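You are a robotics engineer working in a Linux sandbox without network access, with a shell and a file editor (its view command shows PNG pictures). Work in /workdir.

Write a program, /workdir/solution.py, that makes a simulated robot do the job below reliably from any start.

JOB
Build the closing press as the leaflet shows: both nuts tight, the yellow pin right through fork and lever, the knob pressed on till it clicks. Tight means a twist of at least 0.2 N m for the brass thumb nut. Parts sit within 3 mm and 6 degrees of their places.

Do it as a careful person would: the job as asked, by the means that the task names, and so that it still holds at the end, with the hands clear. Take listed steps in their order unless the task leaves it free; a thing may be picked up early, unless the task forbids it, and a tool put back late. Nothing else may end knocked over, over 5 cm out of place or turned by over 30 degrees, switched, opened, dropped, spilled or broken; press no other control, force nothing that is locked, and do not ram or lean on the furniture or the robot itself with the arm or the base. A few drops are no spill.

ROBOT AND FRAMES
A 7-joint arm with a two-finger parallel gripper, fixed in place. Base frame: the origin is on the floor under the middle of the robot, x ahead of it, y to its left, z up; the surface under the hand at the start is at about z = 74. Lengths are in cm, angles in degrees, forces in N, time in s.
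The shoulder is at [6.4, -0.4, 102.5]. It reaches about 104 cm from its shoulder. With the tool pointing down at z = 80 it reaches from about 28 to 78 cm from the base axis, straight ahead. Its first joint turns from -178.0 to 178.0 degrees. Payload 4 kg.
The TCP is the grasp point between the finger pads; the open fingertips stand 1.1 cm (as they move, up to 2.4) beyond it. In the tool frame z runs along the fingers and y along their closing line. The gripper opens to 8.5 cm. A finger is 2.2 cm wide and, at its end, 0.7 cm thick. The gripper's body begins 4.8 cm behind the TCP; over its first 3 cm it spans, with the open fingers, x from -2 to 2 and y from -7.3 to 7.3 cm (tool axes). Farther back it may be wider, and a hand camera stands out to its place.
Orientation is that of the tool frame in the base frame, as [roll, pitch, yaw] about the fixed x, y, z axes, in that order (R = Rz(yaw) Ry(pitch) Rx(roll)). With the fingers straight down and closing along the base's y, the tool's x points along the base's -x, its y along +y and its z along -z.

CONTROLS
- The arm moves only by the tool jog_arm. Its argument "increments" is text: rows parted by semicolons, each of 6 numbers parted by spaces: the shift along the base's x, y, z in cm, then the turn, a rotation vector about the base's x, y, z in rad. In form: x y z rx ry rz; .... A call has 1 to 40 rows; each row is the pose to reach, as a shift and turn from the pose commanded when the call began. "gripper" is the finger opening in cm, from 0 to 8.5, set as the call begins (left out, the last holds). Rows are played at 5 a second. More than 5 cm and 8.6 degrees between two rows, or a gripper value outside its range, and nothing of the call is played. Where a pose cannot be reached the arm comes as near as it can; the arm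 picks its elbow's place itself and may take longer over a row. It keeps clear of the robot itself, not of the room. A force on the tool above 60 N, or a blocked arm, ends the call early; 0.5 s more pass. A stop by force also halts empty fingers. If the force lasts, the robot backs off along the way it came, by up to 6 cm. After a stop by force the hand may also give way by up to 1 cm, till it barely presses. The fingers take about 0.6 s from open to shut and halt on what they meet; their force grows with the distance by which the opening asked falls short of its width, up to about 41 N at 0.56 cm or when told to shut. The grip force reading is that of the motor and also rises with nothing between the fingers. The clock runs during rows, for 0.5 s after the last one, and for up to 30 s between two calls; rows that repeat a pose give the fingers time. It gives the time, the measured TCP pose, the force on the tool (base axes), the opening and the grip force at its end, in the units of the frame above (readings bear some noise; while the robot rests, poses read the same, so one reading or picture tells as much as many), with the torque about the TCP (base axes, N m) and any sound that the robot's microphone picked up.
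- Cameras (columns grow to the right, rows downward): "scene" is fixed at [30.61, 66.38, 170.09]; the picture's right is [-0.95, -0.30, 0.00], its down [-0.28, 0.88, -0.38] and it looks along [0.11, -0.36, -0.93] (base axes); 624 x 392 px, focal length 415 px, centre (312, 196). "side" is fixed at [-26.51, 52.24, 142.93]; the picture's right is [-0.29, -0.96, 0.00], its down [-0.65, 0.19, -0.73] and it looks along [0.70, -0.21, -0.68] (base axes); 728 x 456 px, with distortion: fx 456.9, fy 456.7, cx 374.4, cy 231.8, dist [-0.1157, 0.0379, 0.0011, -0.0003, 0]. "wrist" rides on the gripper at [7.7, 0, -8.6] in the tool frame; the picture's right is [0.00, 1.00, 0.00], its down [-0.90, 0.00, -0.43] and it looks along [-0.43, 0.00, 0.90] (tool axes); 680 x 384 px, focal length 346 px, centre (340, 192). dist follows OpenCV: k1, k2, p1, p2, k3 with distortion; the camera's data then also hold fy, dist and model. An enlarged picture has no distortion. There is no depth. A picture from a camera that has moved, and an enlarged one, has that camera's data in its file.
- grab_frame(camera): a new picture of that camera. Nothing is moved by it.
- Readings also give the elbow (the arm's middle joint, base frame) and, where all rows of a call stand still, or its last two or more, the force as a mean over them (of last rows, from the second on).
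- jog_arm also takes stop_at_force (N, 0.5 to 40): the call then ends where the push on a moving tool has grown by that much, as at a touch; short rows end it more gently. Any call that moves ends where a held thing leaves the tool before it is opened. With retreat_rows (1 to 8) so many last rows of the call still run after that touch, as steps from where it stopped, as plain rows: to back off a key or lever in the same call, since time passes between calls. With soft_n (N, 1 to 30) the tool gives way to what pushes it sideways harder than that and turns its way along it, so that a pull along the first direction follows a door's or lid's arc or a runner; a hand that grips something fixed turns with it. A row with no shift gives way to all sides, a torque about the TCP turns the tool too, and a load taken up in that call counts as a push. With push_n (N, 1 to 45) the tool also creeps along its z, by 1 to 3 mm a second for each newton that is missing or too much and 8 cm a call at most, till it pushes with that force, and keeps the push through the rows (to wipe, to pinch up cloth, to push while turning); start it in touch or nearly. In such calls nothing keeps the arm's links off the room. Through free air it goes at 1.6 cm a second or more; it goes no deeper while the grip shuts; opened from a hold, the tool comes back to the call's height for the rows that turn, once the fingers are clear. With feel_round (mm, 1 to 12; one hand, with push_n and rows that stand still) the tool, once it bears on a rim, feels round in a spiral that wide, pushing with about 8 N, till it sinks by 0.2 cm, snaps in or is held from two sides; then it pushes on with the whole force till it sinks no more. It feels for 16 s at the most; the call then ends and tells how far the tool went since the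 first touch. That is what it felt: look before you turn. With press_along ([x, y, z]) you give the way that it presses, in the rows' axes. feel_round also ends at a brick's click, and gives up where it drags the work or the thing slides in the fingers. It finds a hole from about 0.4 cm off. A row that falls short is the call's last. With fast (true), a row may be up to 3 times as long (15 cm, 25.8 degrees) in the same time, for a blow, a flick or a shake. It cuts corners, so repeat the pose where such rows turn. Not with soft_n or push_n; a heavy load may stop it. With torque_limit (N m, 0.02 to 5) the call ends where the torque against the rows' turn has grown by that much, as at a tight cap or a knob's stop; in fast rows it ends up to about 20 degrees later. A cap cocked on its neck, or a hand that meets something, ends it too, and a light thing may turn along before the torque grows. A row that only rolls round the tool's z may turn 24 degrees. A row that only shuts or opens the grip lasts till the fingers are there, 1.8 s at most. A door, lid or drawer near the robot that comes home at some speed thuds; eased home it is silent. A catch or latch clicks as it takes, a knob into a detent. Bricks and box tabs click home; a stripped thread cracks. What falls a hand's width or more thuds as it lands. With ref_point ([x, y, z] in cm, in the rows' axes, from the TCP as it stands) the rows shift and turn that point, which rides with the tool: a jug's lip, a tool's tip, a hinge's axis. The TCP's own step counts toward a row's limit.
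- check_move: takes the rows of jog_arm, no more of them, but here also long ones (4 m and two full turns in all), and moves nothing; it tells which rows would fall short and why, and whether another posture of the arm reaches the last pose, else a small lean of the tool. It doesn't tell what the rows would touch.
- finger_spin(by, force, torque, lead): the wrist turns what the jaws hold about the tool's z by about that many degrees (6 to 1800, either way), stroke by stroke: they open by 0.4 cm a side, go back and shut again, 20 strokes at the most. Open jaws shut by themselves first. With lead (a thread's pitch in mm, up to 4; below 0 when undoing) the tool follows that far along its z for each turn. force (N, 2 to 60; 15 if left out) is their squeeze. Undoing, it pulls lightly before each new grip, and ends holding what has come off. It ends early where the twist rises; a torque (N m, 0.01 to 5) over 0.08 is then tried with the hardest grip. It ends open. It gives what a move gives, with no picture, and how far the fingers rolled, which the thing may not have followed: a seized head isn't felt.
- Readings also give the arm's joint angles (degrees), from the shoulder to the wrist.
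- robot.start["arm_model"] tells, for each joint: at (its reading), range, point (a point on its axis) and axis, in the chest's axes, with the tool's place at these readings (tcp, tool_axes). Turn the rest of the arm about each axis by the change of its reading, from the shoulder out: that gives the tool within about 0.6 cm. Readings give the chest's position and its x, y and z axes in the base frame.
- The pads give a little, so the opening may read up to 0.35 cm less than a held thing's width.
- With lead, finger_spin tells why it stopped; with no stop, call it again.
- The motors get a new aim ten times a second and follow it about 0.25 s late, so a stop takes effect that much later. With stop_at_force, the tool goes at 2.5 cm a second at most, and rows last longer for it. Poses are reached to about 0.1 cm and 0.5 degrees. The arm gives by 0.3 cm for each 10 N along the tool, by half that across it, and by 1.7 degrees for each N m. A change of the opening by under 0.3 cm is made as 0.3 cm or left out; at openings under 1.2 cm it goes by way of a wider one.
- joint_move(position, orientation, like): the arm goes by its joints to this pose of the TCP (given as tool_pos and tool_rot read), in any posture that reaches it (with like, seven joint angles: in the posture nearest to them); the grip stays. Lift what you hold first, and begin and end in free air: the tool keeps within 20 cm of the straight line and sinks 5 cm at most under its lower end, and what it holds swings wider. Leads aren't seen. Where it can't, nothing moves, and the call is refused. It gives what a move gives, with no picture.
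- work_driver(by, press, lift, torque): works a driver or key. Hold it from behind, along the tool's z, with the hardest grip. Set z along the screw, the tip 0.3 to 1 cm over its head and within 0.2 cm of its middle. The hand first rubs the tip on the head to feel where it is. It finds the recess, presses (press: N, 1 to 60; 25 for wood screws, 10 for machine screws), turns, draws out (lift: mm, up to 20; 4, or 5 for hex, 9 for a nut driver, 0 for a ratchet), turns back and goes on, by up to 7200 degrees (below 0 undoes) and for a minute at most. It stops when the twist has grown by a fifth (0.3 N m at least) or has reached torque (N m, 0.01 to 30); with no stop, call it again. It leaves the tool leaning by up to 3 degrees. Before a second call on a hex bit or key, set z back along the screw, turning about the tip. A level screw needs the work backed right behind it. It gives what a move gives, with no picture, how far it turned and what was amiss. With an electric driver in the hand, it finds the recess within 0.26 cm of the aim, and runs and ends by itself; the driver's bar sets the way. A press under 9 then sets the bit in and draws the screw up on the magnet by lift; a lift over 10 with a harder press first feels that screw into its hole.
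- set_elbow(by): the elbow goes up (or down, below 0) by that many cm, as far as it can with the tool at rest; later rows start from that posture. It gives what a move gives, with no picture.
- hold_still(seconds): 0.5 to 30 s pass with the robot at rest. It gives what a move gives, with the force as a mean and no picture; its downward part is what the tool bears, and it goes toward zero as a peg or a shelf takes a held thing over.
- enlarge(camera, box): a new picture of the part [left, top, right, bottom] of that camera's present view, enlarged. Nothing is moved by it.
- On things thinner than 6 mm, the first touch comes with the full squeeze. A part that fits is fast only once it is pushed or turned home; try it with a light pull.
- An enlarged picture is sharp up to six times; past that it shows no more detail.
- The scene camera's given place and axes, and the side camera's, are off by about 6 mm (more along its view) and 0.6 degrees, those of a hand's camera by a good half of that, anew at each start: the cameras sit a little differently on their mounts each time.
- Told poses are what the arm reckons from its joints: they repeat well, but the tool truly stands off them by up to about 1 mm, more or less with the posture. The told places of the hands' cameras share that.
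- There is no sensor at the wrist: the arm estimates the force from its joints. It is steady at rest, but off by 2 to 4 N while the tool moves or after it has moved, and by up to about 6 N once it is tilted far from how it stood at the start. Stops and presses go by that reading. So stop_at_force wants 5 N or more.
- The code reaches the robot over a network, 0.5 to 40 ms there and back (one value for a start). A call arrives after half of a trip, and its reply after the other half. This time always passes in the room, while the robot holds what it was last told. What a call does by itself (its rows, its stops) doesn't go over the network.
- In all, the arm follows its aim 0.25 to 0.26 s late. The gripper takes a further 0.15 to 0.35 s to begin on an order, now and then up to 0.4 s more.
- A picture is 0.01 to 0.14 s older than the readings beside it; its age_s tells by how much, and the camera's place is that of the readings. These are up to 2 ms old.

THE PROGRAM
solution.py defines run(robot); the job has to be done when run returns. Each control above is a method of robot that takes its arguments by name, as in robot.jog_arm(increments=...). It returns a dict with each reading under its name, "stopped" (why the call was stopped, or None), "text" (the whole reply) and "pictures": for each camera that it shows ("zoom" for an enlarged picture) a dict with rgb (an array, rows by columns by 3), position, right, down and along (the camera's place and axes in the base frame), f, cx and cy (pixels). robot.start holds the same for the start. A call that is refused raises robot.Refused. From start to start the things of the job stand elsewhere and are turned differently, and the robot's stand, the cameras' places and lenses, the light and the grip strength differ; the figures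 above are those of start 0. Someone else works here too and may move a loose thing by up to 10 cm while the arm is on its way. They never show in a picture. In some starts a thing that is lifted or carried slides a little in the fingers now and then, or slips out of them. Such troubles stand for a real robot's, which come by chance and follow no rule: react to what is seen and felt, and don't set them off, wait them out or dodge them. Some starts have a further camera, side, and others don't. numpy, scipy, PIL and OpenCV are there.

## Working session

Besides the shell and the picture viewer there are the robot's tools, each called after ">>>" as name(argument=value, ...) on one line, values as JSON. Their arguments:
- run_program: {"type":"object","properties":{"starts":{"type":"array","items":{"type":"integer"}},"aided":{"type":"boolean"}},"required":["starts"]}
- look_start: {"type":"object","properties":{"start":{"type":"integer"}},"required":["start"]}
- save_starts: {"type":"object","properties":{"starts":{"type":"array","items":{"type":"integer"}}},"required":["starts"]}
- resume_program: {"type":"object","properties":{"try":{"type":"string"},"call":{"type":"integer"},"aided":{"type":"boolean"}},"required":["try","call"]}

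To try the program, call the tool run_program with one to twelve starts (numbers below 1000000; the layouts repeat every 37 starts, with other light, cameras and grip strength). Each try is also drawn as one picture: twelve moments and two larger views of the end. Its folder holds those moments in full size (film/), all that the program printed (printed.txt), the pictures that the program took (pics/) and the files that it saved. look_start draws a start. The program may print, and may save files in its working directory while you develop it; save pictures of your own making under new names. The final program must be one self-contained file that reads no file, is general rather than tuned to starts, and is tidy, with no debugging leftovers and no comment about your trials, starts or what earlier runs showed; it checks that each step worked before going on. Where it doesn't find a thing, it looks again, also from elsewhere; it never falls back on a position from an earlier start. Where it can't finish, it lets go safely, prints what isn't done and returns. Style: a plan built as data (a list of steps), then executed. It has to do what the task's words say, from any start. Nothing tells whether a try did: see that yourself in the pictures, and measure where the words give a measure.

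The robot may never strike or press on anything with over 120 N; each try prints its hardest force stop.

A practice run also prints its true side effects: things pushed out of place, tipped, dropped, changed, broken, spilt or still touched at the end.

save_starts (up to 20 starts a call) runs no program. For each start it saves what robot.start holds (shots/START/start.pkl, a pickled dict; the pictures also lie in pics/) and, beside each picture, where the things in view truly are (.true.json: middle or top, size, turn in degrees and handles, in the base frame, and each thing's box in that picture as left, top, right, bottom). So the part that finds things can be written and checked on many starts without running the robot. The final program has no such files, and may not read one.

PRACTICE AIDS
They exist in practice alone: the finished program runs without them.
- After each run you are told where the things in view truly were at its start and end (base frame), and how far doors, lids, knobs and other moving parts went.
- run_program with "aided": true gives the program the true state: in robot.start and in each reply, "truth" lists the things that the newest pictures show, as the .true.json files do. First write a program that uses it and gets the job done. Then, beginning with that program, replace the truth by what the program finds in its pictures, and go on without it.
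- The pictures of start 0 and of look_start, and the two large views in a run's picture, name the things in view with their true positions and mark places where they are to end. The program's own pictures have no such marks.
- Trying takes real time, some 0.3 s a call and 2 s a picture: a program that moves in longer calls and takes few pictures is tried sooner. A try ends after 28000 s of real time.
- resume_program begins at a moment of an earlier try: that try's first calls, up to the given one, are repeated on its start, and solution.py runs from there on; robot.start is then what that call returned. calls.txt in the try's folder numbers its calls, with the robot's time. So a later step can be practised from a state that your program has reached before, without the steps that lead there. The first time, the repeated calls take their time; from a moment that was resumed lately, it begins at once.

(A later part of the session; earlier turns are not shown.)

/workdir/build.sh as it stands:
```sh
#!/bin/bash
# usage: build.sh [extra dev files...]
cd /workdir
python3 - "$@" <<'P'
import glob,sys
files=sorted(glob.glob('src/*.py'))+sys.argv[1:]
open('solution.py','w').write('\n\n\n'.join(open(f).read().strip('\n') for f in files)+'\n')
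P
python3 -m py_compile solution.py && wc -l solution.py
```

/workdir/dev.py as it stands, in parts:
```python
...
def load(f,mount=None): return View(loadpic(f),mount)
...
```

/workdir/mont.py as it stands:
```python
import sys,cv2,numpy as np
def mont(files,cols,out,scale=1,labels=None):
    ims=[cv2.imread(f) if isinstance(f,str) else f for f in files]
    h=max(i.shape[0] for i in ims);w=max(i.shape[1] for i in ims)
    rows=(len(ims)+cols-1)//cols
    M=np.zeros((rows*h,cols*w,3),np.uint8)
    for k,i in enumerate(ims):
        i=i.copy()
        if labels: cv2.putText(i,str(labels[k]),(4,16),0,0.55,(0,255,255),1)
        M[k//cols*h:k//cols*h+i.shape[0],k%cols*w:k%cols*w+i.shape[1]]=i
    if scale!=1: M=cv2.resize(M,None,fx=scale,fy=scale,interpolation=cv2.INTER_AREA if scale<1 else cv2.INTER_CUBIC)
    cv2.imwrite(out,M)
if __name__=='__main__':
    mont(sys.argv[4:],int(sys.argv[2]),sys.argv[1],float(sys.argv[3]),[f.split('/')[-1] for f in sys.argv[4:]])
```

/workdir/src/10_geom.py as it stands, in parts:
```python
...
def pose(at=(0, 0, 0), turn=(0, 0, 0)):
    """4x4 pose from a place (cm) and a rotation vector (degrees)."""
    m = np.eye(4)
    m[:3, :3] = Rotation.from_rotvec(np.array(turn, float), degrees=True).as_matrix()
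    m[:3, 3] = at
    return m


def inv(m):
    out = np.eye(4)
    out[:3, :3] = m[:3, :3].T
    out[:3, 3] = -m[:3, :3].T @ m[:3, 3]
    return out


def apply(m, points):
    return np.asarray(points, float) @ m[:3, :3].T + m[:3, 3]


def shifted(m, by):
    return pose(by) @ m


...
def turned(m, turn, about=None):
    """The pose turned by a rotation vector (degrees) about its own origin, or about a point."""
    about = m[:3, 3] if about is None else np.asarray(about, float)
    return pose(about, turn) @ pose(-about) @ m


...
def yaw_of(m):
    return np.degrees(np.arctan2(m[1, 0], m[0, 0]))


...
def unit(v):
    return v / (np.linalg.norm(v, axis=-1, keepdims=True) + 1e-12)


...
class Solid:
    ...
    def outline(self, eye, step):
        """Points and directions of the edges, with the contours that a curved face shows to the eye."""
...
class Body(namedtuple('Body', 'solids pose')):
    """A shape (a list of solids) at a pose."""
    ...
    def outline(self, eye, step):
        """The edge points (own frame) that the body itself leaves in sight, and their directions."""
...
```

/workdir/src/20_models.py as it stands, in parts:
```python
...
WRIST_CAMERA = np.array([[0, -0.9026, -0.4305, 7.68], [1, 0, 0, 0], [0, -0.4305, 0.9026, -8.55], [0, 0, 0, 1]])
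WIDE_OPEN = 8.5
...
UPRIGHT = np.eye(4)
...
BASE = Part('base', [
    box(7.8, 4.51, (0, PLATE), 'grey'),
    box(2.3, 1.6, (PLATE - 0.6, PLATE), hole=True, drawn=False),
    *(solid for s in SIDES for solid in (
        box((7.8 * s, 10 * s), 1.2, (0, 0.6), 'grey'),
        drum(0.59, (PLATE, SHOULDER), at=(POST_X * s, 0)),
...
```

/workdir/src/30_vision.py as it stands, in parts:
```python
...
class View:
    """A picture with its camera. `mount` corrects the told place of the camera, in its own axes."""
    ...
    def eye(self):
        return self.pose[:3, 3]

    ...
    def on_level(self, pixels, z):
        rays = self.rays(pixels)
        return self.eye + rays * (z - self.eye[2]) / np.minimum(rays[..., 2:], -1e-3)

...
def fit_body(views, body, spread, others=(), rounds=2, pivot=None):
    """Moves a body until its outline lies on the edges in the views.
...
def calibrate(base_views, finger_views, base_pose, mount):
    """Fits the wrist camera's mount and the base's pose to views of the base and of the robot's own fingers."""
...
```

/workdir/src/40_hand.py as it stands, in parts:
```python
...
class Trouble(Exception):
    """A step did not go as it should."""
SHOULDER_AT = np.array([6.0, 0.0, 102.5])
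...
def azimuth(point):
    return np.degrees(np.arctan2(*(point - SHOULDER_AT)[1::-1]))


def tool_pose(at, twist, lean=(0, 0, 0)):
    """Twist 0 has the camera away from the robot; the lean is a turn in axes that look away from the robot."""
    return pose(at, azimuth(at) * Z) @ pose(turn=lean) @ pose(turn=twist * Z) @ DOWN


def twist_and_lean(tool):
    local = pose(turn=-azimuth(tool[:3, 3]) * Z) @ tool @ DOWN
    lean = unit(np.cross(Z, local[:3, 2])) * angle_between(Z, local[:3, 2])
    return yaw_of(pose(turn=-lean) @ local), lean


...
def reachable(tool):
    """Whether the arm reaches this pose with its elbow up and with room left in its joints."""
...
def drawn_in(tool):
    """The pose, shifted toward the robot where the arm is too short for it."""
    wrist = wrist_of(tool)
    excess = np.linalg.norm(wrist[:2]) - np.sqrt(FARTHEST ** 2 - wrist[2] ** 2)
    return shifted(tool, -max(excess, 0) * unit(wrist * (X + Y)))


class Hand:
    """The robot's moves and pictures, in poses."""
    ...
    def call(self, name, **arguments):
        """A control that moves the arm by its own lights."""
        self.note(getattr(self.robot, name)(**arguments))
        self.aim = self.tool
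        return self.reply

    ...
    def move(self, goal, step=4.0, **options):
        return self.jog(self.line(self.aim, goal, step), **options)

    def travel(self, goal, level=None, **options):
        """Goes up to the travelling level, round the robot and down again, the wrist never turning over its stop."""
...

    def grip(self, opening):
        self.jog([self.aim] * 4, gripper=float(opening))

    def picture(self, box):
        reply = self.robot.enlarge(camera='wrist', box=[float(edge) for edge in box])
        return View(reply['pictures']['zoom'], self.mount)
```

```bash
cd /workdir; head -8 runs/010_start3/printed.txt; grep -A3 "^up" runs/010_start16/printed.txt; ls -la --time-style=full-iso runs/010_start*/ | head -40
```

```text
/workdir/runs/010_start3 2 True
cpu 0.1325674057006836
up [132.0, -35.6, 82.1, 73.7, 37.4, 107.6, 141.3] [22.9, -17.09, 137.02] 177.0 [0.06 0.14] None 1.2
time_s: 7.7
tool_pos: [47.95, 2.03, 115.97]
tool_rot: [179.8, 0.0, 102.9]
wrist_force: [0.1, 1.0, 0.6]
moment: [-0.1, 0.11, -0.04]
up [-46.2, 28.6, -79.0, 69.6, 28.7, 102.6, 155.5] [18.79, -14.91, 139.71] -178.0 [0.05 0.1 ] None 1.0
time_s: 14.5
tool_pos: [47.96, -1.69, 115.98]
tool_rot: [179.9, 0.0, -102.2]
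runs/010_start13/:
total 1700
drwxr-xr-x  4 agent agent    4096 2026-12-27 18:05:29.805724835 +0000 .
drwxr-xr-x 12 agent agent    4096 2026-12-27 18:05:10.981724147 +0000 ..
-rw-r--r--  1 agent agent     412 1970-01-01 00:00:00.000000000 +0000 calls.txt
drwxr-xr-x  2 agent agent    4096 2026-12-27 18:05:29.797724834 +0000 film
-rw-r--r--  1 agent agent 1680921 1970-01-01 00:00:00.000000000 +0000 film.png
drwxr-xr-x  2 agent agent    4096 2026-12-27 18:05:11.197928166 +0000 pics
-rw-r--r--  1 agent agent    2874 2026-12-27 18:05:26.133738926 +0000 printed.txt
-rw-r--r--  1 agent agent   30357 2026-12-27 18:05:10.879910365 +0000 solution.py

runs/010_start16/:
total 1696
drwxr-xr-x  4 agent agent    4096 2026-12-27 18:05:31.273724888 +0000 .
drwxr-xr-x 12 agent agent    4096 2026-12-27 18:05:10.981724147 +0000 ..
-rw-r--r--  1 agent agent     413 1970-01-01 00:00:00.000000000 +0000 calls.txt
drwxr-xr-x  2 agent agent    4096 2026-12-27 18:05:31.265724888 +0000 film
-rw-r--r--  1 agent agent 1676550 1970-01-01 00:00:00.000000000 +0000 film.png
drwxr-xr-x  2 agent agent    4096 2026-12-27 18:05:11.288026281 +0000 pics
-rw-r--r--  1 agent agent    2890 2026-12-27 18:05:27.616544427 +0000 printed.txt
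-rw-r--r--  1 agent agent   30357 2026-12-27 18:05:10.988244289 +0000 solution.py

runs/010_start3/:
total 1676
drwxr-xr-x  4 agent agent    4096 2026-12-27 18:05:30.185724849 +0000 .
drwxr-xr-x 12 agent agent    4096 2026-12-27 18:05:10.981724147 +0000 ..
-rw-r--r--  1 agent agent     412 1970-01-01 00:00:00.000000000 +0000 calls.txt
drwxr-xr-x  2 agent agent    4096 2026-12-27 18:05:30.173724848 +0000 film
-rw-r--r--  1 agent agent 1655564 1970-01-01 00:00:00.000000000 +0000 film.png
drwxr-xr-x  2 agent agent    4096 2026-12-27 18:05:11.046962525 +0000 pics
-rw-r--r--  1 agent agent    2829 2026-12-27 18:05:26.574184060 +0000 printed.txt
-rw-r--r--  1 agent agent   30357 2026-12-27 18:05:10.718760735 +0000 solution.py
```

```bash
cd /workdir; cat > src/35_spot.py <<'E'
class Plan:
    """The views laid flat over a patch of the table, on any level, to look for a shape from above."""

    def __init__(self, views, frame, half, cell=0.125):
        self.views, self.cell = views, cell
        self.size = tuple(int(2 * h / cell) for h in half)
        self.corner = frame @ pose([-half[0], -half[1], 0])
        self._edges = {}

    def flat(self, view, image, level):
        """The image as it falls on that level, and where it does."""
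        to_camera = inv(view.pose) @ self.corner @ pose(level * Z)
        lens = np.array([[view.f, 0, view.centre[0]], [0, view.f, view.centre[1]], [0, 0, 1]])
        warp = lens @ (to_camera[:3, [0, 1, 3]] * [self.cell, self.cell, 1])
        inside = np.pad(np.ones(view.size[::-1] - 8, np.float32), 4)
        return [cv2.warpPerspective(i, warp, self.size, flags=cv2.WARP_INVERSE_MAP | cv2.INTER_LINEAR)
                for i in (image, inside)]

    def edges(self, level):
        """Edge directions as doubled angles (cosine and sine), averaged over the views."""
        if level not in self._edges:
            total, count = 0, 0.25
            for view in self.views:
                soft = cv2.GaussianBlur(np.sqrt(view.rgb.astype(np.float32) + 6), (0, 0), 0.9)
                image, seen = self.flat(view, soft, level)
                gx, gy = (cv2.Sobel(image, cv2.CV_32F, *d) for d in ((1, 0), (0, 1)))
                doubled = np.array([np.einsum('ijk,ijk->ij', *pair) for pair in ((gx - gy, gx + gy), (2 * gx, gy))])
                total = total + seen * doubled / (np.hypot(*doubled) + 2.5)
                count = count + seen
            self._edges[level] = [cv2.GaussianBlur(m, (0, 0), 0.8) for m in total / count]
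        return self._edges[level]

    def spot(self, part, rest, most):
        """The poses at which the part's outline, lying that way, best meets edges."""
        body = Body(part.solids, rest)
        points, tangents = body.outline(apply(rest, np.mean([s.mid for s in part.solids], axis=0)) + 30 * Z, 0.15)
        points, tangents = apply(rest, points), tangents @ rest[:3, :3].T
        points, tangents = (a[np.abs(tangents[:, 2]) < 0.5] for a in (points, tangents))
        levels = np.round(points[:, 2] * 2) / 2
        radius = np.linalg.norm(points[:, :2], axis=1).max()
        fold = part.fold if rest[2, 2] ** 2 > 0.9 else 1
        yaws = np.arange(0, 360 / fold, max(4, 14 / radius)) if fold else [0]
        half = int(radius / self.cell) + 2
        scores, best_yaw = np.zeros((2, *self.size[::-1]), np.float32)
        for yaw in yaws:
            turn = pose(turn=yaw * Z)
            columns, rows = np.rint(apply(turn, points)[:, :2] / self.cell).astype(int).T + half
            doubled = 2 * np.arctan2(*apply(turn, tangents)[:, 1::-1].T) + np.pi
            score = 0
            for level in np.unique(levels):
                on = levels == level
                if on.mean() > 0.1:
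                    for found, wanted in zip(self.edges(level), (np.cos(doubled), np.sin(doubled))):
                        kernel = np.zeros((2 * half + 1, 2 * half + 1), np.float32)
                        np.add.at(kernel, (rows[on], columns[on]), wanted[on] / len(points))
                        score = score + cv2.filter2D(found, -1, kernel, borderType=cv2.BORDER_CONSTANT)
            best_yaw[score > scores] = yaw
            scores = np.maximum(scores, score)
        rows, columns = np.nonzero((scores == cv2.dilate(scores, np.ones((15, 15)))) & (scores > 0.1))
        peaks = sorted(zip(rows, columns), key=lambda at: -scores[at])[:most]
        return [(self.corner @ pose([c * self.cell, r * self.cell, 0], best_yaw[r, c] * Z) @ rest, scores[r, c])
                for r, c in peaks]
E
cat > t_base.py <<'E'
from dev import *
import time
L=pickle.load(open('layouts.pkl','rb'))
for s in range(37):
    d=pickle.load(open(f'shots/{s}/start.pkl','rb'))
    v=View(d['pictures']['wrist']); t=time.time()
    c=v.on_level(v.centre,74)
    P=Plan([v],pose(c),(45,45),0.25).spot(BASE,UPRIGHT,3)
    print(s,round(time.time()-t,1),[(p[:2,3].round(0).tolist(),round(yaw_of(p)),round(float(sc),2)) for p,sc in P], L[s][0][:2,3].round(0) if s in L else None)
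E
python3 t_base.py
```

```text
0 0.8 [([39.0, 40.0], 136, 0.49), ([54.0, 60.0], 52, 0.28), ([46.0, 65.0], 56, 0.26)] [38. 40.]
1 0.8 [([46.0, 47.0], 136, 0.48), ([49.0, 17.0], 44, 0.26), ([59.0, 9.0], 132, 0.25)] [46. 47.]
2 0.8 [([51.0, 6.0], 88, 0.32), ([54.0, -20.0], 176, 0.29), ([74.0, -19.0], 0, 0.28)] [51.  5.]
3 0.8 [([51.0, 16.0], 92, 0.45), ([83.0, 18.0], 24, 0.26), ([62.0, 12.0], 88, 0.25)] [52. 16.]
4 0.7 [([32.0, 47.0], 136, 0.5), ([45.0, 9.0], 132, 0.28), ([52.0, 62.0], 36, 0.27)] [32. 47.]
5 0.8 [([58.0, -36.0], 44, 0.48), ([83.0, -10.0], 48, 0.24), ([93.0, 2.0], 44, 0.23)] None
6 0.8 [([59.0, 8.0], 132, 0.26), ([46.0, 47.0], 136, 0.25), ([73.0, 49.0], 32, 0.24)] [47. 47.]
7 0.8 [([61.0, 27.0], 48, 0.29), ([65.0, 32.0], 44, 0.29), ([59.0, 8.0], 132, 0.24)] None
8 0.8 [([39.0, 54.0], 136, 0.46), ([67.0, 31.0], 132, 0.26), ([52.0, 16.0], 132, 0.25)] [39. 55.]
9 0.8 [([43.0, 43.0], 136, 0.32), ([59.0, 25.0], 44, 0.28), ([68.0, 17.0], 132, 0.25)] [43. 43.]
10 0.7 [([43.0, 44.0], 136, 0.51), ([48.0, 64.0], 44, 0.28), ([30.0, 25.0], 136, 0.27)] [43. 44.]
11 0.7 [([52.0, -0.0], 88, 0.47), ([75.0, -25.0], 0, 0.31), ([78.0, -25.0], 0, 0.3)] [51. -0.]
12 0.8 [([47.0, 40.0], 136, 0.48), ([40.0, 71.0], 56, 0.23), ([49.0, 19.0], 108, 0.23)] [46. 39.]
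13 0.8 [([51.0, -4.0], 88, 0.46), ([77.0, 30.0], 36, 0.27), ([64.0, -41.0], 88, 0.26)] [52. -4.]
14 0.8 [([42.0, 50.0], 136, 0.34), ([55.0, 12.0], 132, 0.26), ([67.0, 24.0], 132, 0.24)] [44. 52.]
15 0.7 [([36.0, 43.0], 136, 0.5), ([38.0, 78.0], 40, 0.38), ([50.0, 61.0], 24, 0.29)] [36. 43.]
16 0.7 [([66.0, 11.0], 92, 0.43), ([66.0, 13.0], 92, 0.27), ([76.0, 20.0], 36, 0.24)] [67. 11.]
17 0.7 [([36.0, 44.0], 136, 0.5), ([40.0, 71.0], 44, 0.31), ([37.0, 12.0], 44, 0.28)] [36. 42.]
18 0.7 [([28.0, 50.0], 136, 0.47), ([38.0, 75.0], 48, 0.27), ([43.0, 14.0], 140, 0.25)] [35. 47.]
19 0.7 [([39.0, 40.0], 136, 0.5), ([53.0, 4.0], 140, 0.29), ([45.0, 70.0], 40, 0.29)] [38. 40.]
20 0.7 [([43.0, 51.0], 136, 0.37), ([27.0, 70.0], 44, 0.27), ([32.0, 16.0], 144, 0.27)] [42. 51.]
21 0.7 [([28.0, 50.0], 136, 0.49), ([56.0, 27.0], 132, 0.26), ([31.0, 20.0], 44, 0.26)] [29. 52.]
22 0.7 [([50.0, 43.0], 136, 0.49), ([57.0, 49.0], 136, 0.3), ([78.0, 20.0], 132, 0.27)] [49. 44.]
23 0.7 [([62.0, 28.0], 44, 0.29), ([56.0, 4.0], 132, 0.26), ([63.0, 12.0], 132, 0.24)] None
24 0.7 [([41.0, -32.0], 44, 0.5), ([51.0, -60.0], 136, 0.3), ([61.0, -70.0], 136, 0.27)] [ 39. -32.]
25 0.7 [([39.0, 40.0], 136, 0.51), ([58.0, 24.0], 44, 0.26), ([52.0, 1.0], 132, 0.26)] None
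26 0.7 [([43.0, 51.0], 136, 0.47), ([35.0, 61.0], 36, 0.23), ([32.0, 57.0], 48, 0.23)] [44. 50.]
27 0.7 [([51.0, 15.0], 92, 0.45), ([85.0, -15.0], 148, 0.25), ([79.0, 42.0], 32, 0.25)] [51. 16.]
28 0.7 [([47.0, 47.0], 136, 0.47), ([48.0, 72.0], 48, 0.29), ([41.0, 80.0], 44, 0.24)] [46. 47.]
29 0.7 [([35.0, 51.0], 136, 0.48), ([31.0, 42.0], 136, 0.29), ([41.0, 58.0], 136, 0.26)] [35. 50.]
30 0.7 [([39.0, 47.0], 136, 0.5), ([39.0, 75.0], 44, 0.35), ([43.0, 72.0], 40, 0.32)] [38. 46.]
31 0.8 [([50.0, 44.0], 136, 0.48), ([50.0, 18.0], 160, 0.28), ([52.0, 23.0], 156, 0.26)] [50. 43.]
32 0.8 [([57.0, 23.0], 44, 0.27), ([60.0, 9.0], 132, 0.25), ([49.0, 2.0], 44, 0.24)] [40. 39.]
33 0.8 [([51.0, -4.0], 92, 0.46), ([51.0, -9.0], 88, 0.26), ([62.0, 10.0], 112, 0.25)] None
34 0.8 [([51.0, 0.0], 92, 0.46), ([75.0, -33.0], 0, 0.31), ([53.0, -24.0], 0, 0.29)] [52.  1.]
35 0.8 [([36.0, 43.0], 136, 0.33), ([81.0, 52.0], 36, 0.29), ([54.0, 26.0], 44, 0.28)] [36. 44.]
36 0.8 [([54.0, 34.0], 44, 0.29), ([49.0, 11.0], 132, 0.24), ([56.0, 19.0], 132, 0.24)] [36. 51.]
```

```bash
cd /workdir; cat > src/50_bench.py <<'E'
# ---------------------------------------------------------------- the bench

TABLE_GUESS = 74.0
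OVER_FINGERS = (122, 0, 558, 245)  # the part of the wrist picture that the fingers stay out of
FINGERS = (110, 124, 570, 384)
WORK_AREA, WORK_HALF = (-3, -3, 0), (38, 30)  # round the base, in its frame


class Bench:
    """What the robot knows of the table, and the looks that it takes."""

    def __init__(self, hand):
        self.hand = hand
        self.frame = pose(TABLE_GUESS * Z)

    def look(self, point, twist, distance, lean=(0, 0, 0)):
        """A picture of that point from the travelling level or above, the tool leaning as far as the reach asks."""
        left, top, right, bottom = OVER_FINGERS
        ray = WRIST_CAMERA[:3, :3] @ unit(np.array([(left + right) / 2 - 340, (top + bottom) / 2 - 192, 346]))
        for extra in sorted(range(-50, 41, 5), key=abs):
            tool = tool_pose(point, twist, np.add(lean, extra * Y)) @ pose(-WRIST_CAMERA[:3, 3] - distance * ray)
            along = tool[:3, :3] @ ray
            tool = shifted(tool, along * max(self.hand.ceiling - tool[2, 3], 0) / along[2])
            if reachable(tool):
                self.hand.travel(tool)
                return self.hand.picture(OVER_FINGERS)
        raise Trouble('no place to look from')

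    def find_base(self):
        hand = self.hand
        hand.ceiling = TABLE_GUESS + 40
        hand.unfold()
        first = azimuth(hand.aim[:3, 3])
        for bearing in (first + turn for turn in (0, 40, -40, 80, -80, 120, -120)):
            if abs(bearing) > 120:
                continue
            centre = pose(SHOULDER_AT * (X + Y) + TABLE_GUESS * Z, bearing * Z) @ pose(56 * X)
            wide = self.look(centre[:3, 3], 0, 66)
            for guess, score in Plan([wide], centre, (24, 40), 0.25).spot(BASE, UPRIGHT, 2):
                if score > 0.3 and self.confirm_base(guess):
                    return
        raise Trouble('the base of the press is not to be seen')

    def confirm_base(self, guess):
        """Checks the guess from near by; then measures the base and the camera's mount together."""
        hand = self.hand
        if guess[:2, 1] @ (guess[:3, 3] - SHOULDER_AT)[:2] < 0:
            guess = turned(guess, 180 * Z)
        views = [self.look(guess[:3, 3], 0, 48)]
        fit = fit_body(views, Body(BASE.solids, guess), (1.2, 1.2, 0.6, 0, 0, 4))
        if fit.score < 0.6:
            return False
        hand.ceiling = fit.pose[2, 3] + 23
        middle = fit.pose[:3, 3] + 3 * Z
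        views += [self.look(middle, *how) for how in (
            (-60, 42, -22 * X), (-100, 29), (0, 29, -25 * Y), (100, 29), (60, 42, 22 * X))]
        fingers = hand.picture(FINGERS)
        fingers.told = inv(hand.tool) @ fingers.told
        hand.mount, self.frame = calibrate(views, [(fingers, hand.opening)], fit.pose, np.eye(4))
        return True

    def survey(self):
        spots = [(x, y) for x in (-23, -2, 19) for y in (-16, 9)]
        views = [self.look(apply(self.frame, [x, y, 0]), twist, 42)
                 for twist, order in ((80, spots), (-80, spots[::-1])) for x, y in order]
        return views
E
python3 - <<'E'
s=open('/workdir/src/40_hand.py').read()
s=s.replace('''    def grip(self, opening):''','''    def unfold(self):
        """Rises and takes the plain posture: elbow up, wrist well away from its stops."""
        self.move(drawn_in(shifted(self.aim, max(self.ceiling + 2 - self.aim[2, 3], 0) * Z)), gripper=WIDE_OPEN)
        at, twist = self.aim[:3, 3], np.clip(twist_and_lean(self.aim)[0], -100, 100)
        if abs(self.reply['joint angles'][2]) > 25:
            angles = Rotation.from_matrix(tool_pose(at, twist)[:3, :3]).as_euler('xyz', degrees=True)
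            self.call('joint_move', position=at.tolist(), orientation=angles.tolist(),
                      like=[azimuth(at), 15, 0, 75, 0, 90, twist])

    def grip(self, opening):''')
open('/workdir/src/40_hand.py','w').write(s)
E
cat > x/t2.py <<'E'
def run(robot):
    import time,pickle
    h=Hand(robot); b=Bench(h); t=time.time()
    b.find_base()
    V=b.survey()
    print(b.frame[:3,3].round(2),round(yaw_of(b.frame),1),h.reply['joint angles'][2],round(time.time()-t),round(time.process_time()))
    pickle.dump(dict(mount=h.mount,frame=b.frame,truth=robot.start['truth']),open('state.pkl','wb'))
E
./build.sh x/t2.py
```

```text
788 solution.py
```

>>> run_program(starts=[0,7,8,13,16,20,23,33], aided=true)

```text
start 0: the program ran to its end; ended at 60 s after 40 calls; force stops 0; side effects: none; picture: runs/011_start0/film.png
truly, at the start (base frame, cm): brass die middle [33.8, 35.0, 75.1], turned 61.0 degrees; ram bar middle [28.3, 57.6, 74.7], turned -45.0 degrees; black punch middle [47.1, 48.0, 75.9], turned 39.0 degrees; blue bridge middle [61.9, 23.2, 76.5], turned 46.0 degrees; push rod middle [44.6, 20.3, 75.9], turned 92.0 degrees; steel lever middle [10.0, 35.3, 75.4], turned -135.0 degrees; yellow pivot pin middle [44.8, 29.4, 74.6], turned 29.0 degrees; return spring middle [45.9, 42.5, 76.2], turned -8.0 degrees; red spacer middle [18.9, 41.8, 75.0], turned -44.0 degrees; return spring middle [52.6, 42.4, 76.2], turned 40.0 degrees; red spacer middle [10.0, 42.8, 75.0], turned 32.0 degrees; black ball knob middle [29.6, 27.4, 75.3], turned -114.0 degrees; brass thumb nut middle [15.9, 51.8, 74.7], turned 32.0 degrees; brass thumb nut middle [28.6, 39.2, 74.7], turned 34.0 degrees; pin rack middle [54.1, 29.3, 75.1], turned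 -45.0 degrees
truly, at the end (base frame, cm): brass die middle [33.8, 35.0, 75.1], turned 61.0 degrees; ram bar middle [28.3, 57.6, 74.7], turned -45.0 degrees; black punch middle [47.1, 48.0, 75.9], turned 39.0 degrees; blue bridge middle [61.9, 23.2, 76.5], turned 46.0 degrees; push rod middle [44.6, 20.3, 75.9], turned 92.0 degrees; steel lever middle [10.0, 35.3, 75.4], turned -135.0 degrees; yellow pivot pin middle [44.8, 29.4, 74.6], turned 29.0 degrees; return spring middle [45.9, 42.5, 76.2], turned -8.0 degrees; red spacer middle [18.9, 41.8, 75.0], turned -44.0 degrees; return spring middle [52.6, 42.4, 76.2], turned 40.0 degrees; red spacer middle [10.0, 42.8, 75.0], turned 32.0 degrees; black ball knob middle [29.6, 27.4, 75.3], turned -114.0 degrees; brass thumb nut middle [15.9, 51.8, 74.7], turned 32.0 degrees; brass thumb nut middle [28.6, 39.2, 74.7], turned 34.0 degrees; grey outlet spout middle [13.9, 63.1, 78.3], turned -45.0 degrees; red catch cup middle [6.0, 55.5, 76.4], turned -45.0 degrees
[39.35 39.99 74.  ] -45.0 24.2 24 3

start 7: the program ran to its end; ended at 68 s after 43 calls; force stops 0; side effects: none; picture: runs/011_start7/film.png
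truly, at the start (base frame, cm): brass die middle [40.7, 34.3, 75.1], turned -128.0 degrees; ram bar middle [23.6, 38.2, 74.7], turned 138.0 degrees; black punch middle [46.0, 61.9, 75.9], turned 89.0 degrees; blue bridge middle [53.2, 25.0, 76.5], turned -42.0 degrees; push rod middle [60.5, 44.3, 75.9], turned 8.0 degrees; steel lever middle [22.1, 48.9, 75.4], turned -132.0 degrees; yellow pivot pin middle [65.7, 33.7, 74.6], turned 174.0 degrees; return spring middle [32.4, 39.6, 76.2], turned 95.0 degrees; red spacer middle [30.3, 46.9, 75.0], turned -11.0 degrees; return spring middle [42.6, 65.9, 76.2], turned -6.0 degrees; red spacer middle [34.0, 32.9, 75.0], turned -131.0 degrees; black ball knob middle [28.3, 58.3, 75.3], turned -63.0 degrees; brass thumb nut middle [34.3, 61.9, 74.7], turned 163.0 degrees; brass thumb nut middle [38.5, 41.3, 74.7], turned -37.0 degrees
truly, at the end (base frame, cm): brass die middle [40.7, 34.3, 75.1], turned -128.0 degrees; ram bar middle [23.6, 38.2, 74.7], turned 138.0 degrees; black punch middle [46.0, 61.9, 75.9], turned 89.0 degrees; blue bridge middle [53.2, 25.0, 76.5], turned -42.0 degrees; push rod middle [60.5, 44.3, 75.9], turned 8.0 degrees; steel lever middle [22.1, 48.9, 75.4], turned -132.0 degrees; yellow pivot pin middle [65.7, 33.7, 74.6], turned 174.0 degrees; return spring middle [32.4, 39.6, 76.2], turned 95.0 degrees; red spacer middle [30.3, 46.9, 75.0], turned -11.0 degrees; return spring middle [42.6, 65.9, 76.2], turned -6.0 degrees; red spacer middle [34.0, 32.9, 75.0], turned -131.0 degrees; black ball knob middle [28.3, 58.3, 75.3], turned -63.0 degrees; brass thumb nut middle [34.3, 61.9, 74.7], turned 163.0 degrees; brass thumb nut middle [38.5, 41.3, 74.7], turned -37.0 degrees; grey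 outlet spout middle [21.0, 70.2, 78.3], turned -45.0 degrees; red catch cup middle [13.1, 62.6, 76.4], turned -45.0 degrees
[46.25 47.08 74.06] -44.9 -22.9 23 3

start 8: the program ran to its end; ended at 57 s after 40 calls; force stops 0; side effects: none; picture: runs/011_start8/film.png
truly, at the start (base frame, cm): brass die middle [33.4, 75.4, 75.1], turned -21.0 degrees; ram bar middle [23.3, 58.7, 74.7], turned 52.0 degrees; black punch middle [51.2, 28.8, 75.9], turned -176.0 degrees; blue bridge middle [37.3, 28.7, 76.5], turned -50.0 degrees; push rod middle [60.3, 39.2, 75.9], turned 135.0 degrees; steel lever middle [17.9, 46.5, 75.4], turned -130.0 degrees; yellow pivot pin middle [49.2, 57.4, 74.6], turned -16.0 degrees; return spring middle [32.6, 42.8, 76.2], turned -83.0 degrees; red spacer middle [30.4, 67.6, 75.0], turned -168.0 degrees; return spring middle [45.8, 61.0, 76.2], turned 113.0 degrees; red spacer middle [40.2, 63.0, 75.0], turned -53.0 degrees; black ball knob middle [43.3, 38.3, 75.3], turned -70.0 degrees; brass thumb nut middle [9.8, 60.2, 74.7], turned 20.0 degrees; brass thumb nut middle [22.1, 67.4, 74.7], turned 12.0 degrees; pin rack middle [54.1, 43.5, 75.1], turned -45.0 degrees
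truly, at the end (base frame, cm): brass die middle [33.4, 75.4, 75.1], turned -21.0 degrees; ram bar middle [23.3, 58.7, 74.7], turned 52.0 degrees; black punch middle [51.2, 28.8, 75.9], turned -176.0 degrees; blue bridge middle [37.3, 28.7, 76.5], turned -50.0 degrees; push rod middle [60.3, 39.2, 75.9], turned 135.0 degrees; steel lever middle [17.9, 46.5, 75.4], turned -130.0 degrees; yellow pivot pin middle [49.2, 57.4, 74.6], turned -16.0 degrees; return spring middle [32.6, 42.8, 76.2], turned -83.0 degrees; red spacer middle [30.4, 67.6, 75.0], turned -168.0 degrees; return spring middle [45.8, 61.0, 76.2], turned 113.0 degrees; red spacer middle [40.2, 63.0, 75.0], turned -53.0 degrees; black ball knob middle [43.3, 38.3, 75.3], turned -70.0 degrees; brass thumb nut middle [9.8, 60.2, 74.7], turned 20.0 degrees; brass thumb nut middle [22.1, 67.4, 74.7], turned 12.0 degrees; grey outlet spout middle [13.9, 77.3, 78.3], turned -45.0 degrees; red catch cup middle [6.0, 69.7, 76.4], turned -45.0 degrees
[39.16 54.   74.04] -45.0 7.8 21 3

start 13: the program ran to its end; ended at 66 s after 41 calls; force stops 0; side effects: none; picture: runs/011_start13/film.png
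truly, at the start (base frame, cm): brass die middle [45.8, -15.1, 75.1], turned 72.0 degrees; ram bar middle [40.1, 10.4, 74.7], turned -89.0 degrees; black punch middle [27.1, -5.9, 75.9], turned 144.0 degrees; blue bridge middle [34.1, -25.2, 76.5], turned -117.0 degrees; push rod middle [59.5, 2.6, 75.9], turned 88.0 degrees; steel lever middle [31.0, -0.9, 75.4], turned 1.0 degrees; yellow pivot pin middle [60.6, -9.2, 74.6], turned -142.0 degrees; return spring middle [52.2, 21.1, 76.2], turned -159.0 degrees; red spacer middle [56.5, -14.6, 75.0], turned 143.0 degrees; return spring middle [63.5, 13.1, 76.2], turned 118.0 degrees; red spacer middle [30.5, 12.3, 75.0], turned -12.0 degrees; black ball knob middle [37.9, -12.1, 75.3], turned 59.0 degrees; brass thumb nut middle [55.4, 5.0, 74.7], turned -80.0 degrees; brass thumb nut middle [42.9, 0.4, 74.7], turned -177.0 degrees; pin rack middle [54.0, -22.5, 75.1], turned -90.0 degrees; leaflet middle [77.1, -4.3, 87.3], turned -91.0 degrees
truly, at the end (base frame, cm): brass die middle [45.8, -15.1, 75.1], turned 72.0 degrees; ram bar middle [40.1, 10.4, 74.7], turned -89.0 degrees; black punch middle [27.1, -5.9, 75.9], turned 144.0 degrees; blue bridge middle [34.1, -25.2, 76.5], turned -117.0 degrees; push rod middle [59.5, 2.6, 75.9], turned 88.0 degrees; steel lever middle [31.0, -0.9, 75.4], turned 1.0 degrees; yellow pivot pin middle [60.6, -9.2, 74.6], turned -142.0 degrees; return spring middle [52.2, 21.1, 76.2], turned -159.0 degrees; red spacer middle [56.5, -14.6, 75.0], turned 143.0 degrees; return spring middle [63.5, 13.1, 76.2], turned 118.0 degrees; red spacer middle [30.5, 12.3, 75.0], turned -12.0 degrees; black ball knob middle [37.9, -12.1, 75.3], turned 59.0 degrees; brass thumb nut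 middle [55.4, 5.0, 74.7], turned -80.0 degrees; brass thumb nut middle [42.9, 0.4, 74.7], turned -177.0 degrees; grey outlet spout middle [49.5, 29.8, 78.3], turned -90.0 degrees; red catch cup middle [38.5, 30.0, 76.4], turned -90.0 degrees
[51.04 -4.52 73.95] -89.8 2.1 23 3

start 16: the program ran to its end; ended at 71 s after 41 calls; force stops 0; side effects: none; picture: runs/011_start16/film.png
truly, at the start (base frame, cm): brass die middle [43.8, 33.3, 75.1], turned -53.0 degrees; ram bar middle [59.7, 23.8, 74.7], turned -114.0 degrees; black punch middle [63.1, -1.8, 75.9], turned -58.0 degrees; blue bridge middle [51.0, -7.0, 76.5], turned 60.0 degrees; push rod middle [79.0, 21.2, 75.9], turned 18.0 degrees; steel lever middle [49.8, 21.7, 75.4], turned 162.0 degrees; yellow pivot pin middle [72.8, 2.4, 74.6], turned 117.0 degrees; return spring middle [77.3, 40.1, 76.2], turned 169.0 degrees; red spacer middle [69.4, 22.4, 75.0], turned 125.0 degrees; return spring middle [80.5, 28.2, 76.2], turned -170.0 degrees; red spacer middle [49.6, 34.3, 75.0], turned -170.0 degrees; black ball knob middle [56.3, 12.6, 75.3], turned -58.0 degrees; brass thumb nut middle [68.2, 36.1, 74.7], turned -16.0 degrees; brass thumb nut middle [76.5, 11.8, 74.7], turned -39.0 degrees; pin rack middle [69.0, -7.5, 75.1], turned -90.0 degrees
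truly, at the end (base frame, cm): brass die middle [43.8, 33.3, 75.1], turned -53.0 degrees; ram bar middle [59.7, 23.8, 74.7], turned -114.0 degrees; black punch middle [63.1, -1.8, 75.9], turned -58.0 degrees; blue bridge middle [51.0, -7.0, 76.5], turned 60.0 degrees; push rod middle [79.0, 21.2, 75.9], turned 18.0 degrees; steel lever middle [49.8, 21.7, 75.4], turned 162.0 degrees; yellow pivot pin middle [72.8, 2.4, 74.6], turned 117.0 degrees; return spring middle [77.3, 40.1, 76.2], turned 169.0 degrees; red spacer middle [69.4, 22.4, 75.0], turned 125.0 degrees; return spring middle [80.5, 28.2, 76.2], turned -170.0 degrees; red spacer middle [49.6, 34.3, 75.0], turned -170.0 degrees; black ball knob middle [56.3, 12.6, 75.3], turned -58.0 degrees; brass thumb nut middle [68.2, 36.1, 74.7], turned -16.0 degrees; brass thumb nut middle [76.5, 11.8, 74.7], turned -39.0 degrees; grey outlet spout middle [64.5, 44.8, 78.3], turned -90.0 degrees; red catch cup middle [53.5, 45.0, 76.4], turned -90.0 degrees
[65.97 10.51 74.2 ] -90.2 -15.8 23 3

start 20: the program crashed; ended at 2 s after 2 calls; force stops 0; side effects: none; picture: runs/011_start20/film.png
truly, at the start (base frame, cm): brass die middle [36.1, 36.9, 75.1], turned 167.0 degrees; ram bar middle [24.0, 53.7, 74.7], turned -45.0 degrees; black punch middle [31.6, 43.3, 75.9], turned -174.0 degrees; blue bridge middle [44.7, 28.5, 76.5], turned -169.0 degrees; push rod middle [28.4, 31.6, 75.9], turned -175.0 degrees; steel lever middle [17.2, 52.5, 75.4], turned 38.0 degrees; yellow pivot pin middle [56.3, 55.2, 74.6], turned -54.0 degrees; return spring middle [39.3, 64.2, 76.2], turned -24.0 degrees; red spacer middle [12.7, 46.7, 75.0], turned 159.0 degrees; return spring middle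 [37.7, 47.7, 76.2], turned 23.0 degrees; red spacer middle [37.6, 82.8, 75.0], turned -139.0 degrees; black ball knob middle [23.7, 40.1, 75.3], turned -108.0 degrees; brass thumb nut middle [30.0, 69.6, 74.7], turned -24.0 degrees; brass thumb nut middle [30.0, 58.9, 74.7], turned 5.0 degrees; red catch cup middle [9.5, 66.1, 76.4], turned -45.0 degrees; white thumb nut middle [0.3, 68.2, 74.7], turned -45.0 degrees
truly, at the end (base frame, cm): brass die middle [36.1, 36.9, 75.1], turned 167.0 degrees; ram bar middle [24.0, 53.7, 74.7], turned -45.0 degrees; black punch middle [31.6, 43.3, 75.9], turned -174.0 degrees; blue bridge middle [44.7, 28.5, 76.5], turned -169.0 degrees; push rod middle [28.4, 31.6, 75.9], turned -175.0 degrees; steel lever middle [17.2, 52.5, 75.4], turned 38.0 degrees; yellow pivot pin middle [56.3, 55.2, 74.6], turned -54.0 degrees; return spring middle [39.3, 64.2, 76.2], turned -24.0 degrees; red spacer middle [12.7, 46.7, 75.0], turned 159.0 degrees; return spring middle [37.7, 47.7, 76.2], turned 23.0 degrees; red spacer middle [37.6, 82.8, 75.0], turned -139.0 degrees; black ball knob middle [23.7, 40.1, 75.3], turned -108.0 degrees; brass thumb nut middle [30.0, 69.6, 74.7], turned -24.0 degrees; brass thumb nut middle [30.0, 58.9, 74.7], turned 5.0 degrees
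Traceback (most recent call last):
  File "solution.py", line 785, in run
    b.find_base()
    ~~~~~~~~~~~^^
  File "solution.py", line 745, in find_base
    hand.unfold()
    ~~~~~~~~~~~^^
  File "solution.py", line 703, in unfold
    self.call('joint_move', position=at.tolist(), orientation=angles.tolist(),
    ~~~~~~~~~^^^^^^^^^^^^^^^^^^^^^^^^^^^^^^^^^^^^^^^^^^^^^^^^^^^^^^^^^^^^^^^^^
  File "solution.py", line 643, in call
    self.note(getattr(self.robot, name)(**arguments))
              ~~~~~~~~~~~~~~~~~~~~~~~~~^^^^^^^^^^^^^
Refused: it found no way there; nothing moved

start 23: the program ran to its end; ended at 67 s after 43 calls; force stops 0; side effects: none; picture: runs/011_start23/film.png
truly, at the start (base frame, cm): brass die middle [36.2, 36.6, 75.1], turned 28.0 degrees; ram bar middle [24.0, 46.7, 74.7], turned -45.0 degrees; black punch middle [48.7, 50.2, 75.9], turned 124.0 degrees; blue bridge middle [41.4, 23.6, 76.5], turned 38.0 degrees; push rod middle [32.3, 40.2, 75.9], turned -153.0 degrees; steel lever middle [24.2, 38.4, 75.4], turned -130.0 degrees; yellow pivot pin middle [53.4, 37.1, 74.6], turned -77.0 degrees; return spring middle [18.1, 57.1, 76.2], turned 11.0 degrees; red spacer middle [38.1, 67.4, 75.0], turned 73.0 degrees; return spring middle [45.9, 54.7, 76.2], turned 81.0 degrees; red spacer middle [30.9, 60.6, 75.0], turned 112.0 degrees; black ball knob middle [24.2, 31.1, 75.3], turned 129.0 degrees; brass thumb nut middle [34.5, 55.0, 74.7], turned 59.0 degrees; brass thumb nut middle [30.9, 47.4, 74.7], turned -137.0 degrees
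truly, at the end (base frame, cm): brass die middle [36.2, 36.6, 75.1], turned 28.0 degrees; ram bar middle [24.0, 46.7, 74.7], turned -45.0 degrees; black punch middle [48.7, 50.2, 75.9], turned 124.0 degrees; blue bridge middle [41.4, 23.6, 76.5], turned 38.0 degrees; push rod middle [32.3, 40.2, 75.9], turned -153.0 degrees; steel lever middle [24.2, 38.4, 75.4], turned -130.0 degrees; yellow pivot pin middle [53.4, 37.1, 74.6], turned -77.0 degrees; return spring middle [18.1, 57.1, 76.2], turned 11.0 degrees; red spacer middle [38.1, 67.4, 75.0], turned 73.0 degrees; return spring middle [45.9, 54.7, 76.2], turned 81.0 degrees; red spacer middle [30.9, 60.6, 75.0], turned 112.0 degrees; black ball knob middle [24.2, 31.1, 75.3], turned 129.0 degrees; brass thumb nut middle [34.5, 55.0, 74.7], turned 59.0 degrees; brass thumb nut middle [30.9, 47.4, 74.7], turned -137.0 degrees; grey outlet spout middle [17.4, 66.7, 78.3], turned -45.0 degrees; red catch cup middle [9.5, 59.0, 76.4], turned -45.0 degrees
[42.76 43.54 74.06] -44.9 -23.3 24 3

start 33: the program ran to its end; ended at 65 s after 41 calls; force stops 0; side effects: none; picture: runs/011_start33/film.png
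truly, at the start (base frame, cm): brass die middle [28.0, 14.3, 75.1], turned 56.0 degrees; ram bar middle [59.5, 8.1, 74.7], turned -68.0 degrees; black punch middle [39.7, -8.0, 75.9], turned -78.0 degrees; blue bridge middle [34.1, -22.8, 76.5], turned -43.0 degrees; push rod middle [44.2, -18.5, 75.9], turned -165.0 degrees; steel lever middle [33.9, 9.6, 75.4], turned 178.0 degrees; yellow pivot pin middle [60.5, -28.8, 74.6], turned 47.0 degrees; return spring middle [53.2, -13.2, 76.2], turned -74.0 degrees; red spacer middle [25.0, 1.0, 75.0], turned 90.0 degrees; return spring middle [47.7, -16.2, 76.2], turned 132.0 degrees; red spacer middle [32.0, -2.6, 75.0], turned -125.0 degrees; black ball knob middle [26.7, -9.2, 75.3], turned -171.0 degrees; brass thumb nut middle [52.1, 10.2, 74.7], turned -151.0 degrees; brass thumb nut middle [44.1, -6.7, 74.7], turned 13.0 degrees; grey outlet spout middle [49.5, 29.8, 78.3], turned -90.0 degrees; yellow funnel middle [56.3, 31.0, 77.8], turned -90.0 degrees
truly, at the end (base frame, cm): brass die middle [28.0, 14.3, 75.1], turned 56.0 degrees; ram bar middle [59.5, 8.1, 74.7], turned -68.0 degrees; black punch middle [39.7, -8.0, 75.9], turned -78.0 degrees; blue bridge middle [34.1, -22.8, 76.5], turned -43.0 degrees; push rod middle [44.2, -18.5, 75.9], turned -165.0 degrees; steel lever middle [33.9, 9.6, 75.4], turned 178.0 degrees; yellow pivot pin middle [60.5, -28.8, 74.6], turned 47.0 degrees; return spring middle [53.2, -13.2, 76.2], turned -74.0 degrees; red spacer middle [25.0, 1.0, 75.0], turned 90.0 degrees; return spring middle [47.7, -16.2, 76.2], turned 132.0 degrees; red spacer middle [32.0, -2.6, 75.0], turned -125.0 degrees; black ball knob middle [26.7, -9.2, 75.3], turned -171.0 degrees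; brass thumb nut middle [52.1, 10.2, 74.7], turned -151.0 degrees; brass thumb nut middle [44.1, -6.7, 74.7], turned 13.0 degrees; grey outlet spout middle [49.5, 29.8, 78.3], turned -90.0 degrees; red catch cup middle [38.5, 30.0, 76.4], turned -90.0 degrees
[51.   -4.5  74.03] -90.1 34.1 22 3
```

```bash
cd /workdir; cat runs/011_start20/calls.txt; python3 mont.py v/a.png 4 0.72 $(ls runs/011_start8/pics/*zoom.png)
```

```text
1 2.1 s jog_arm
```

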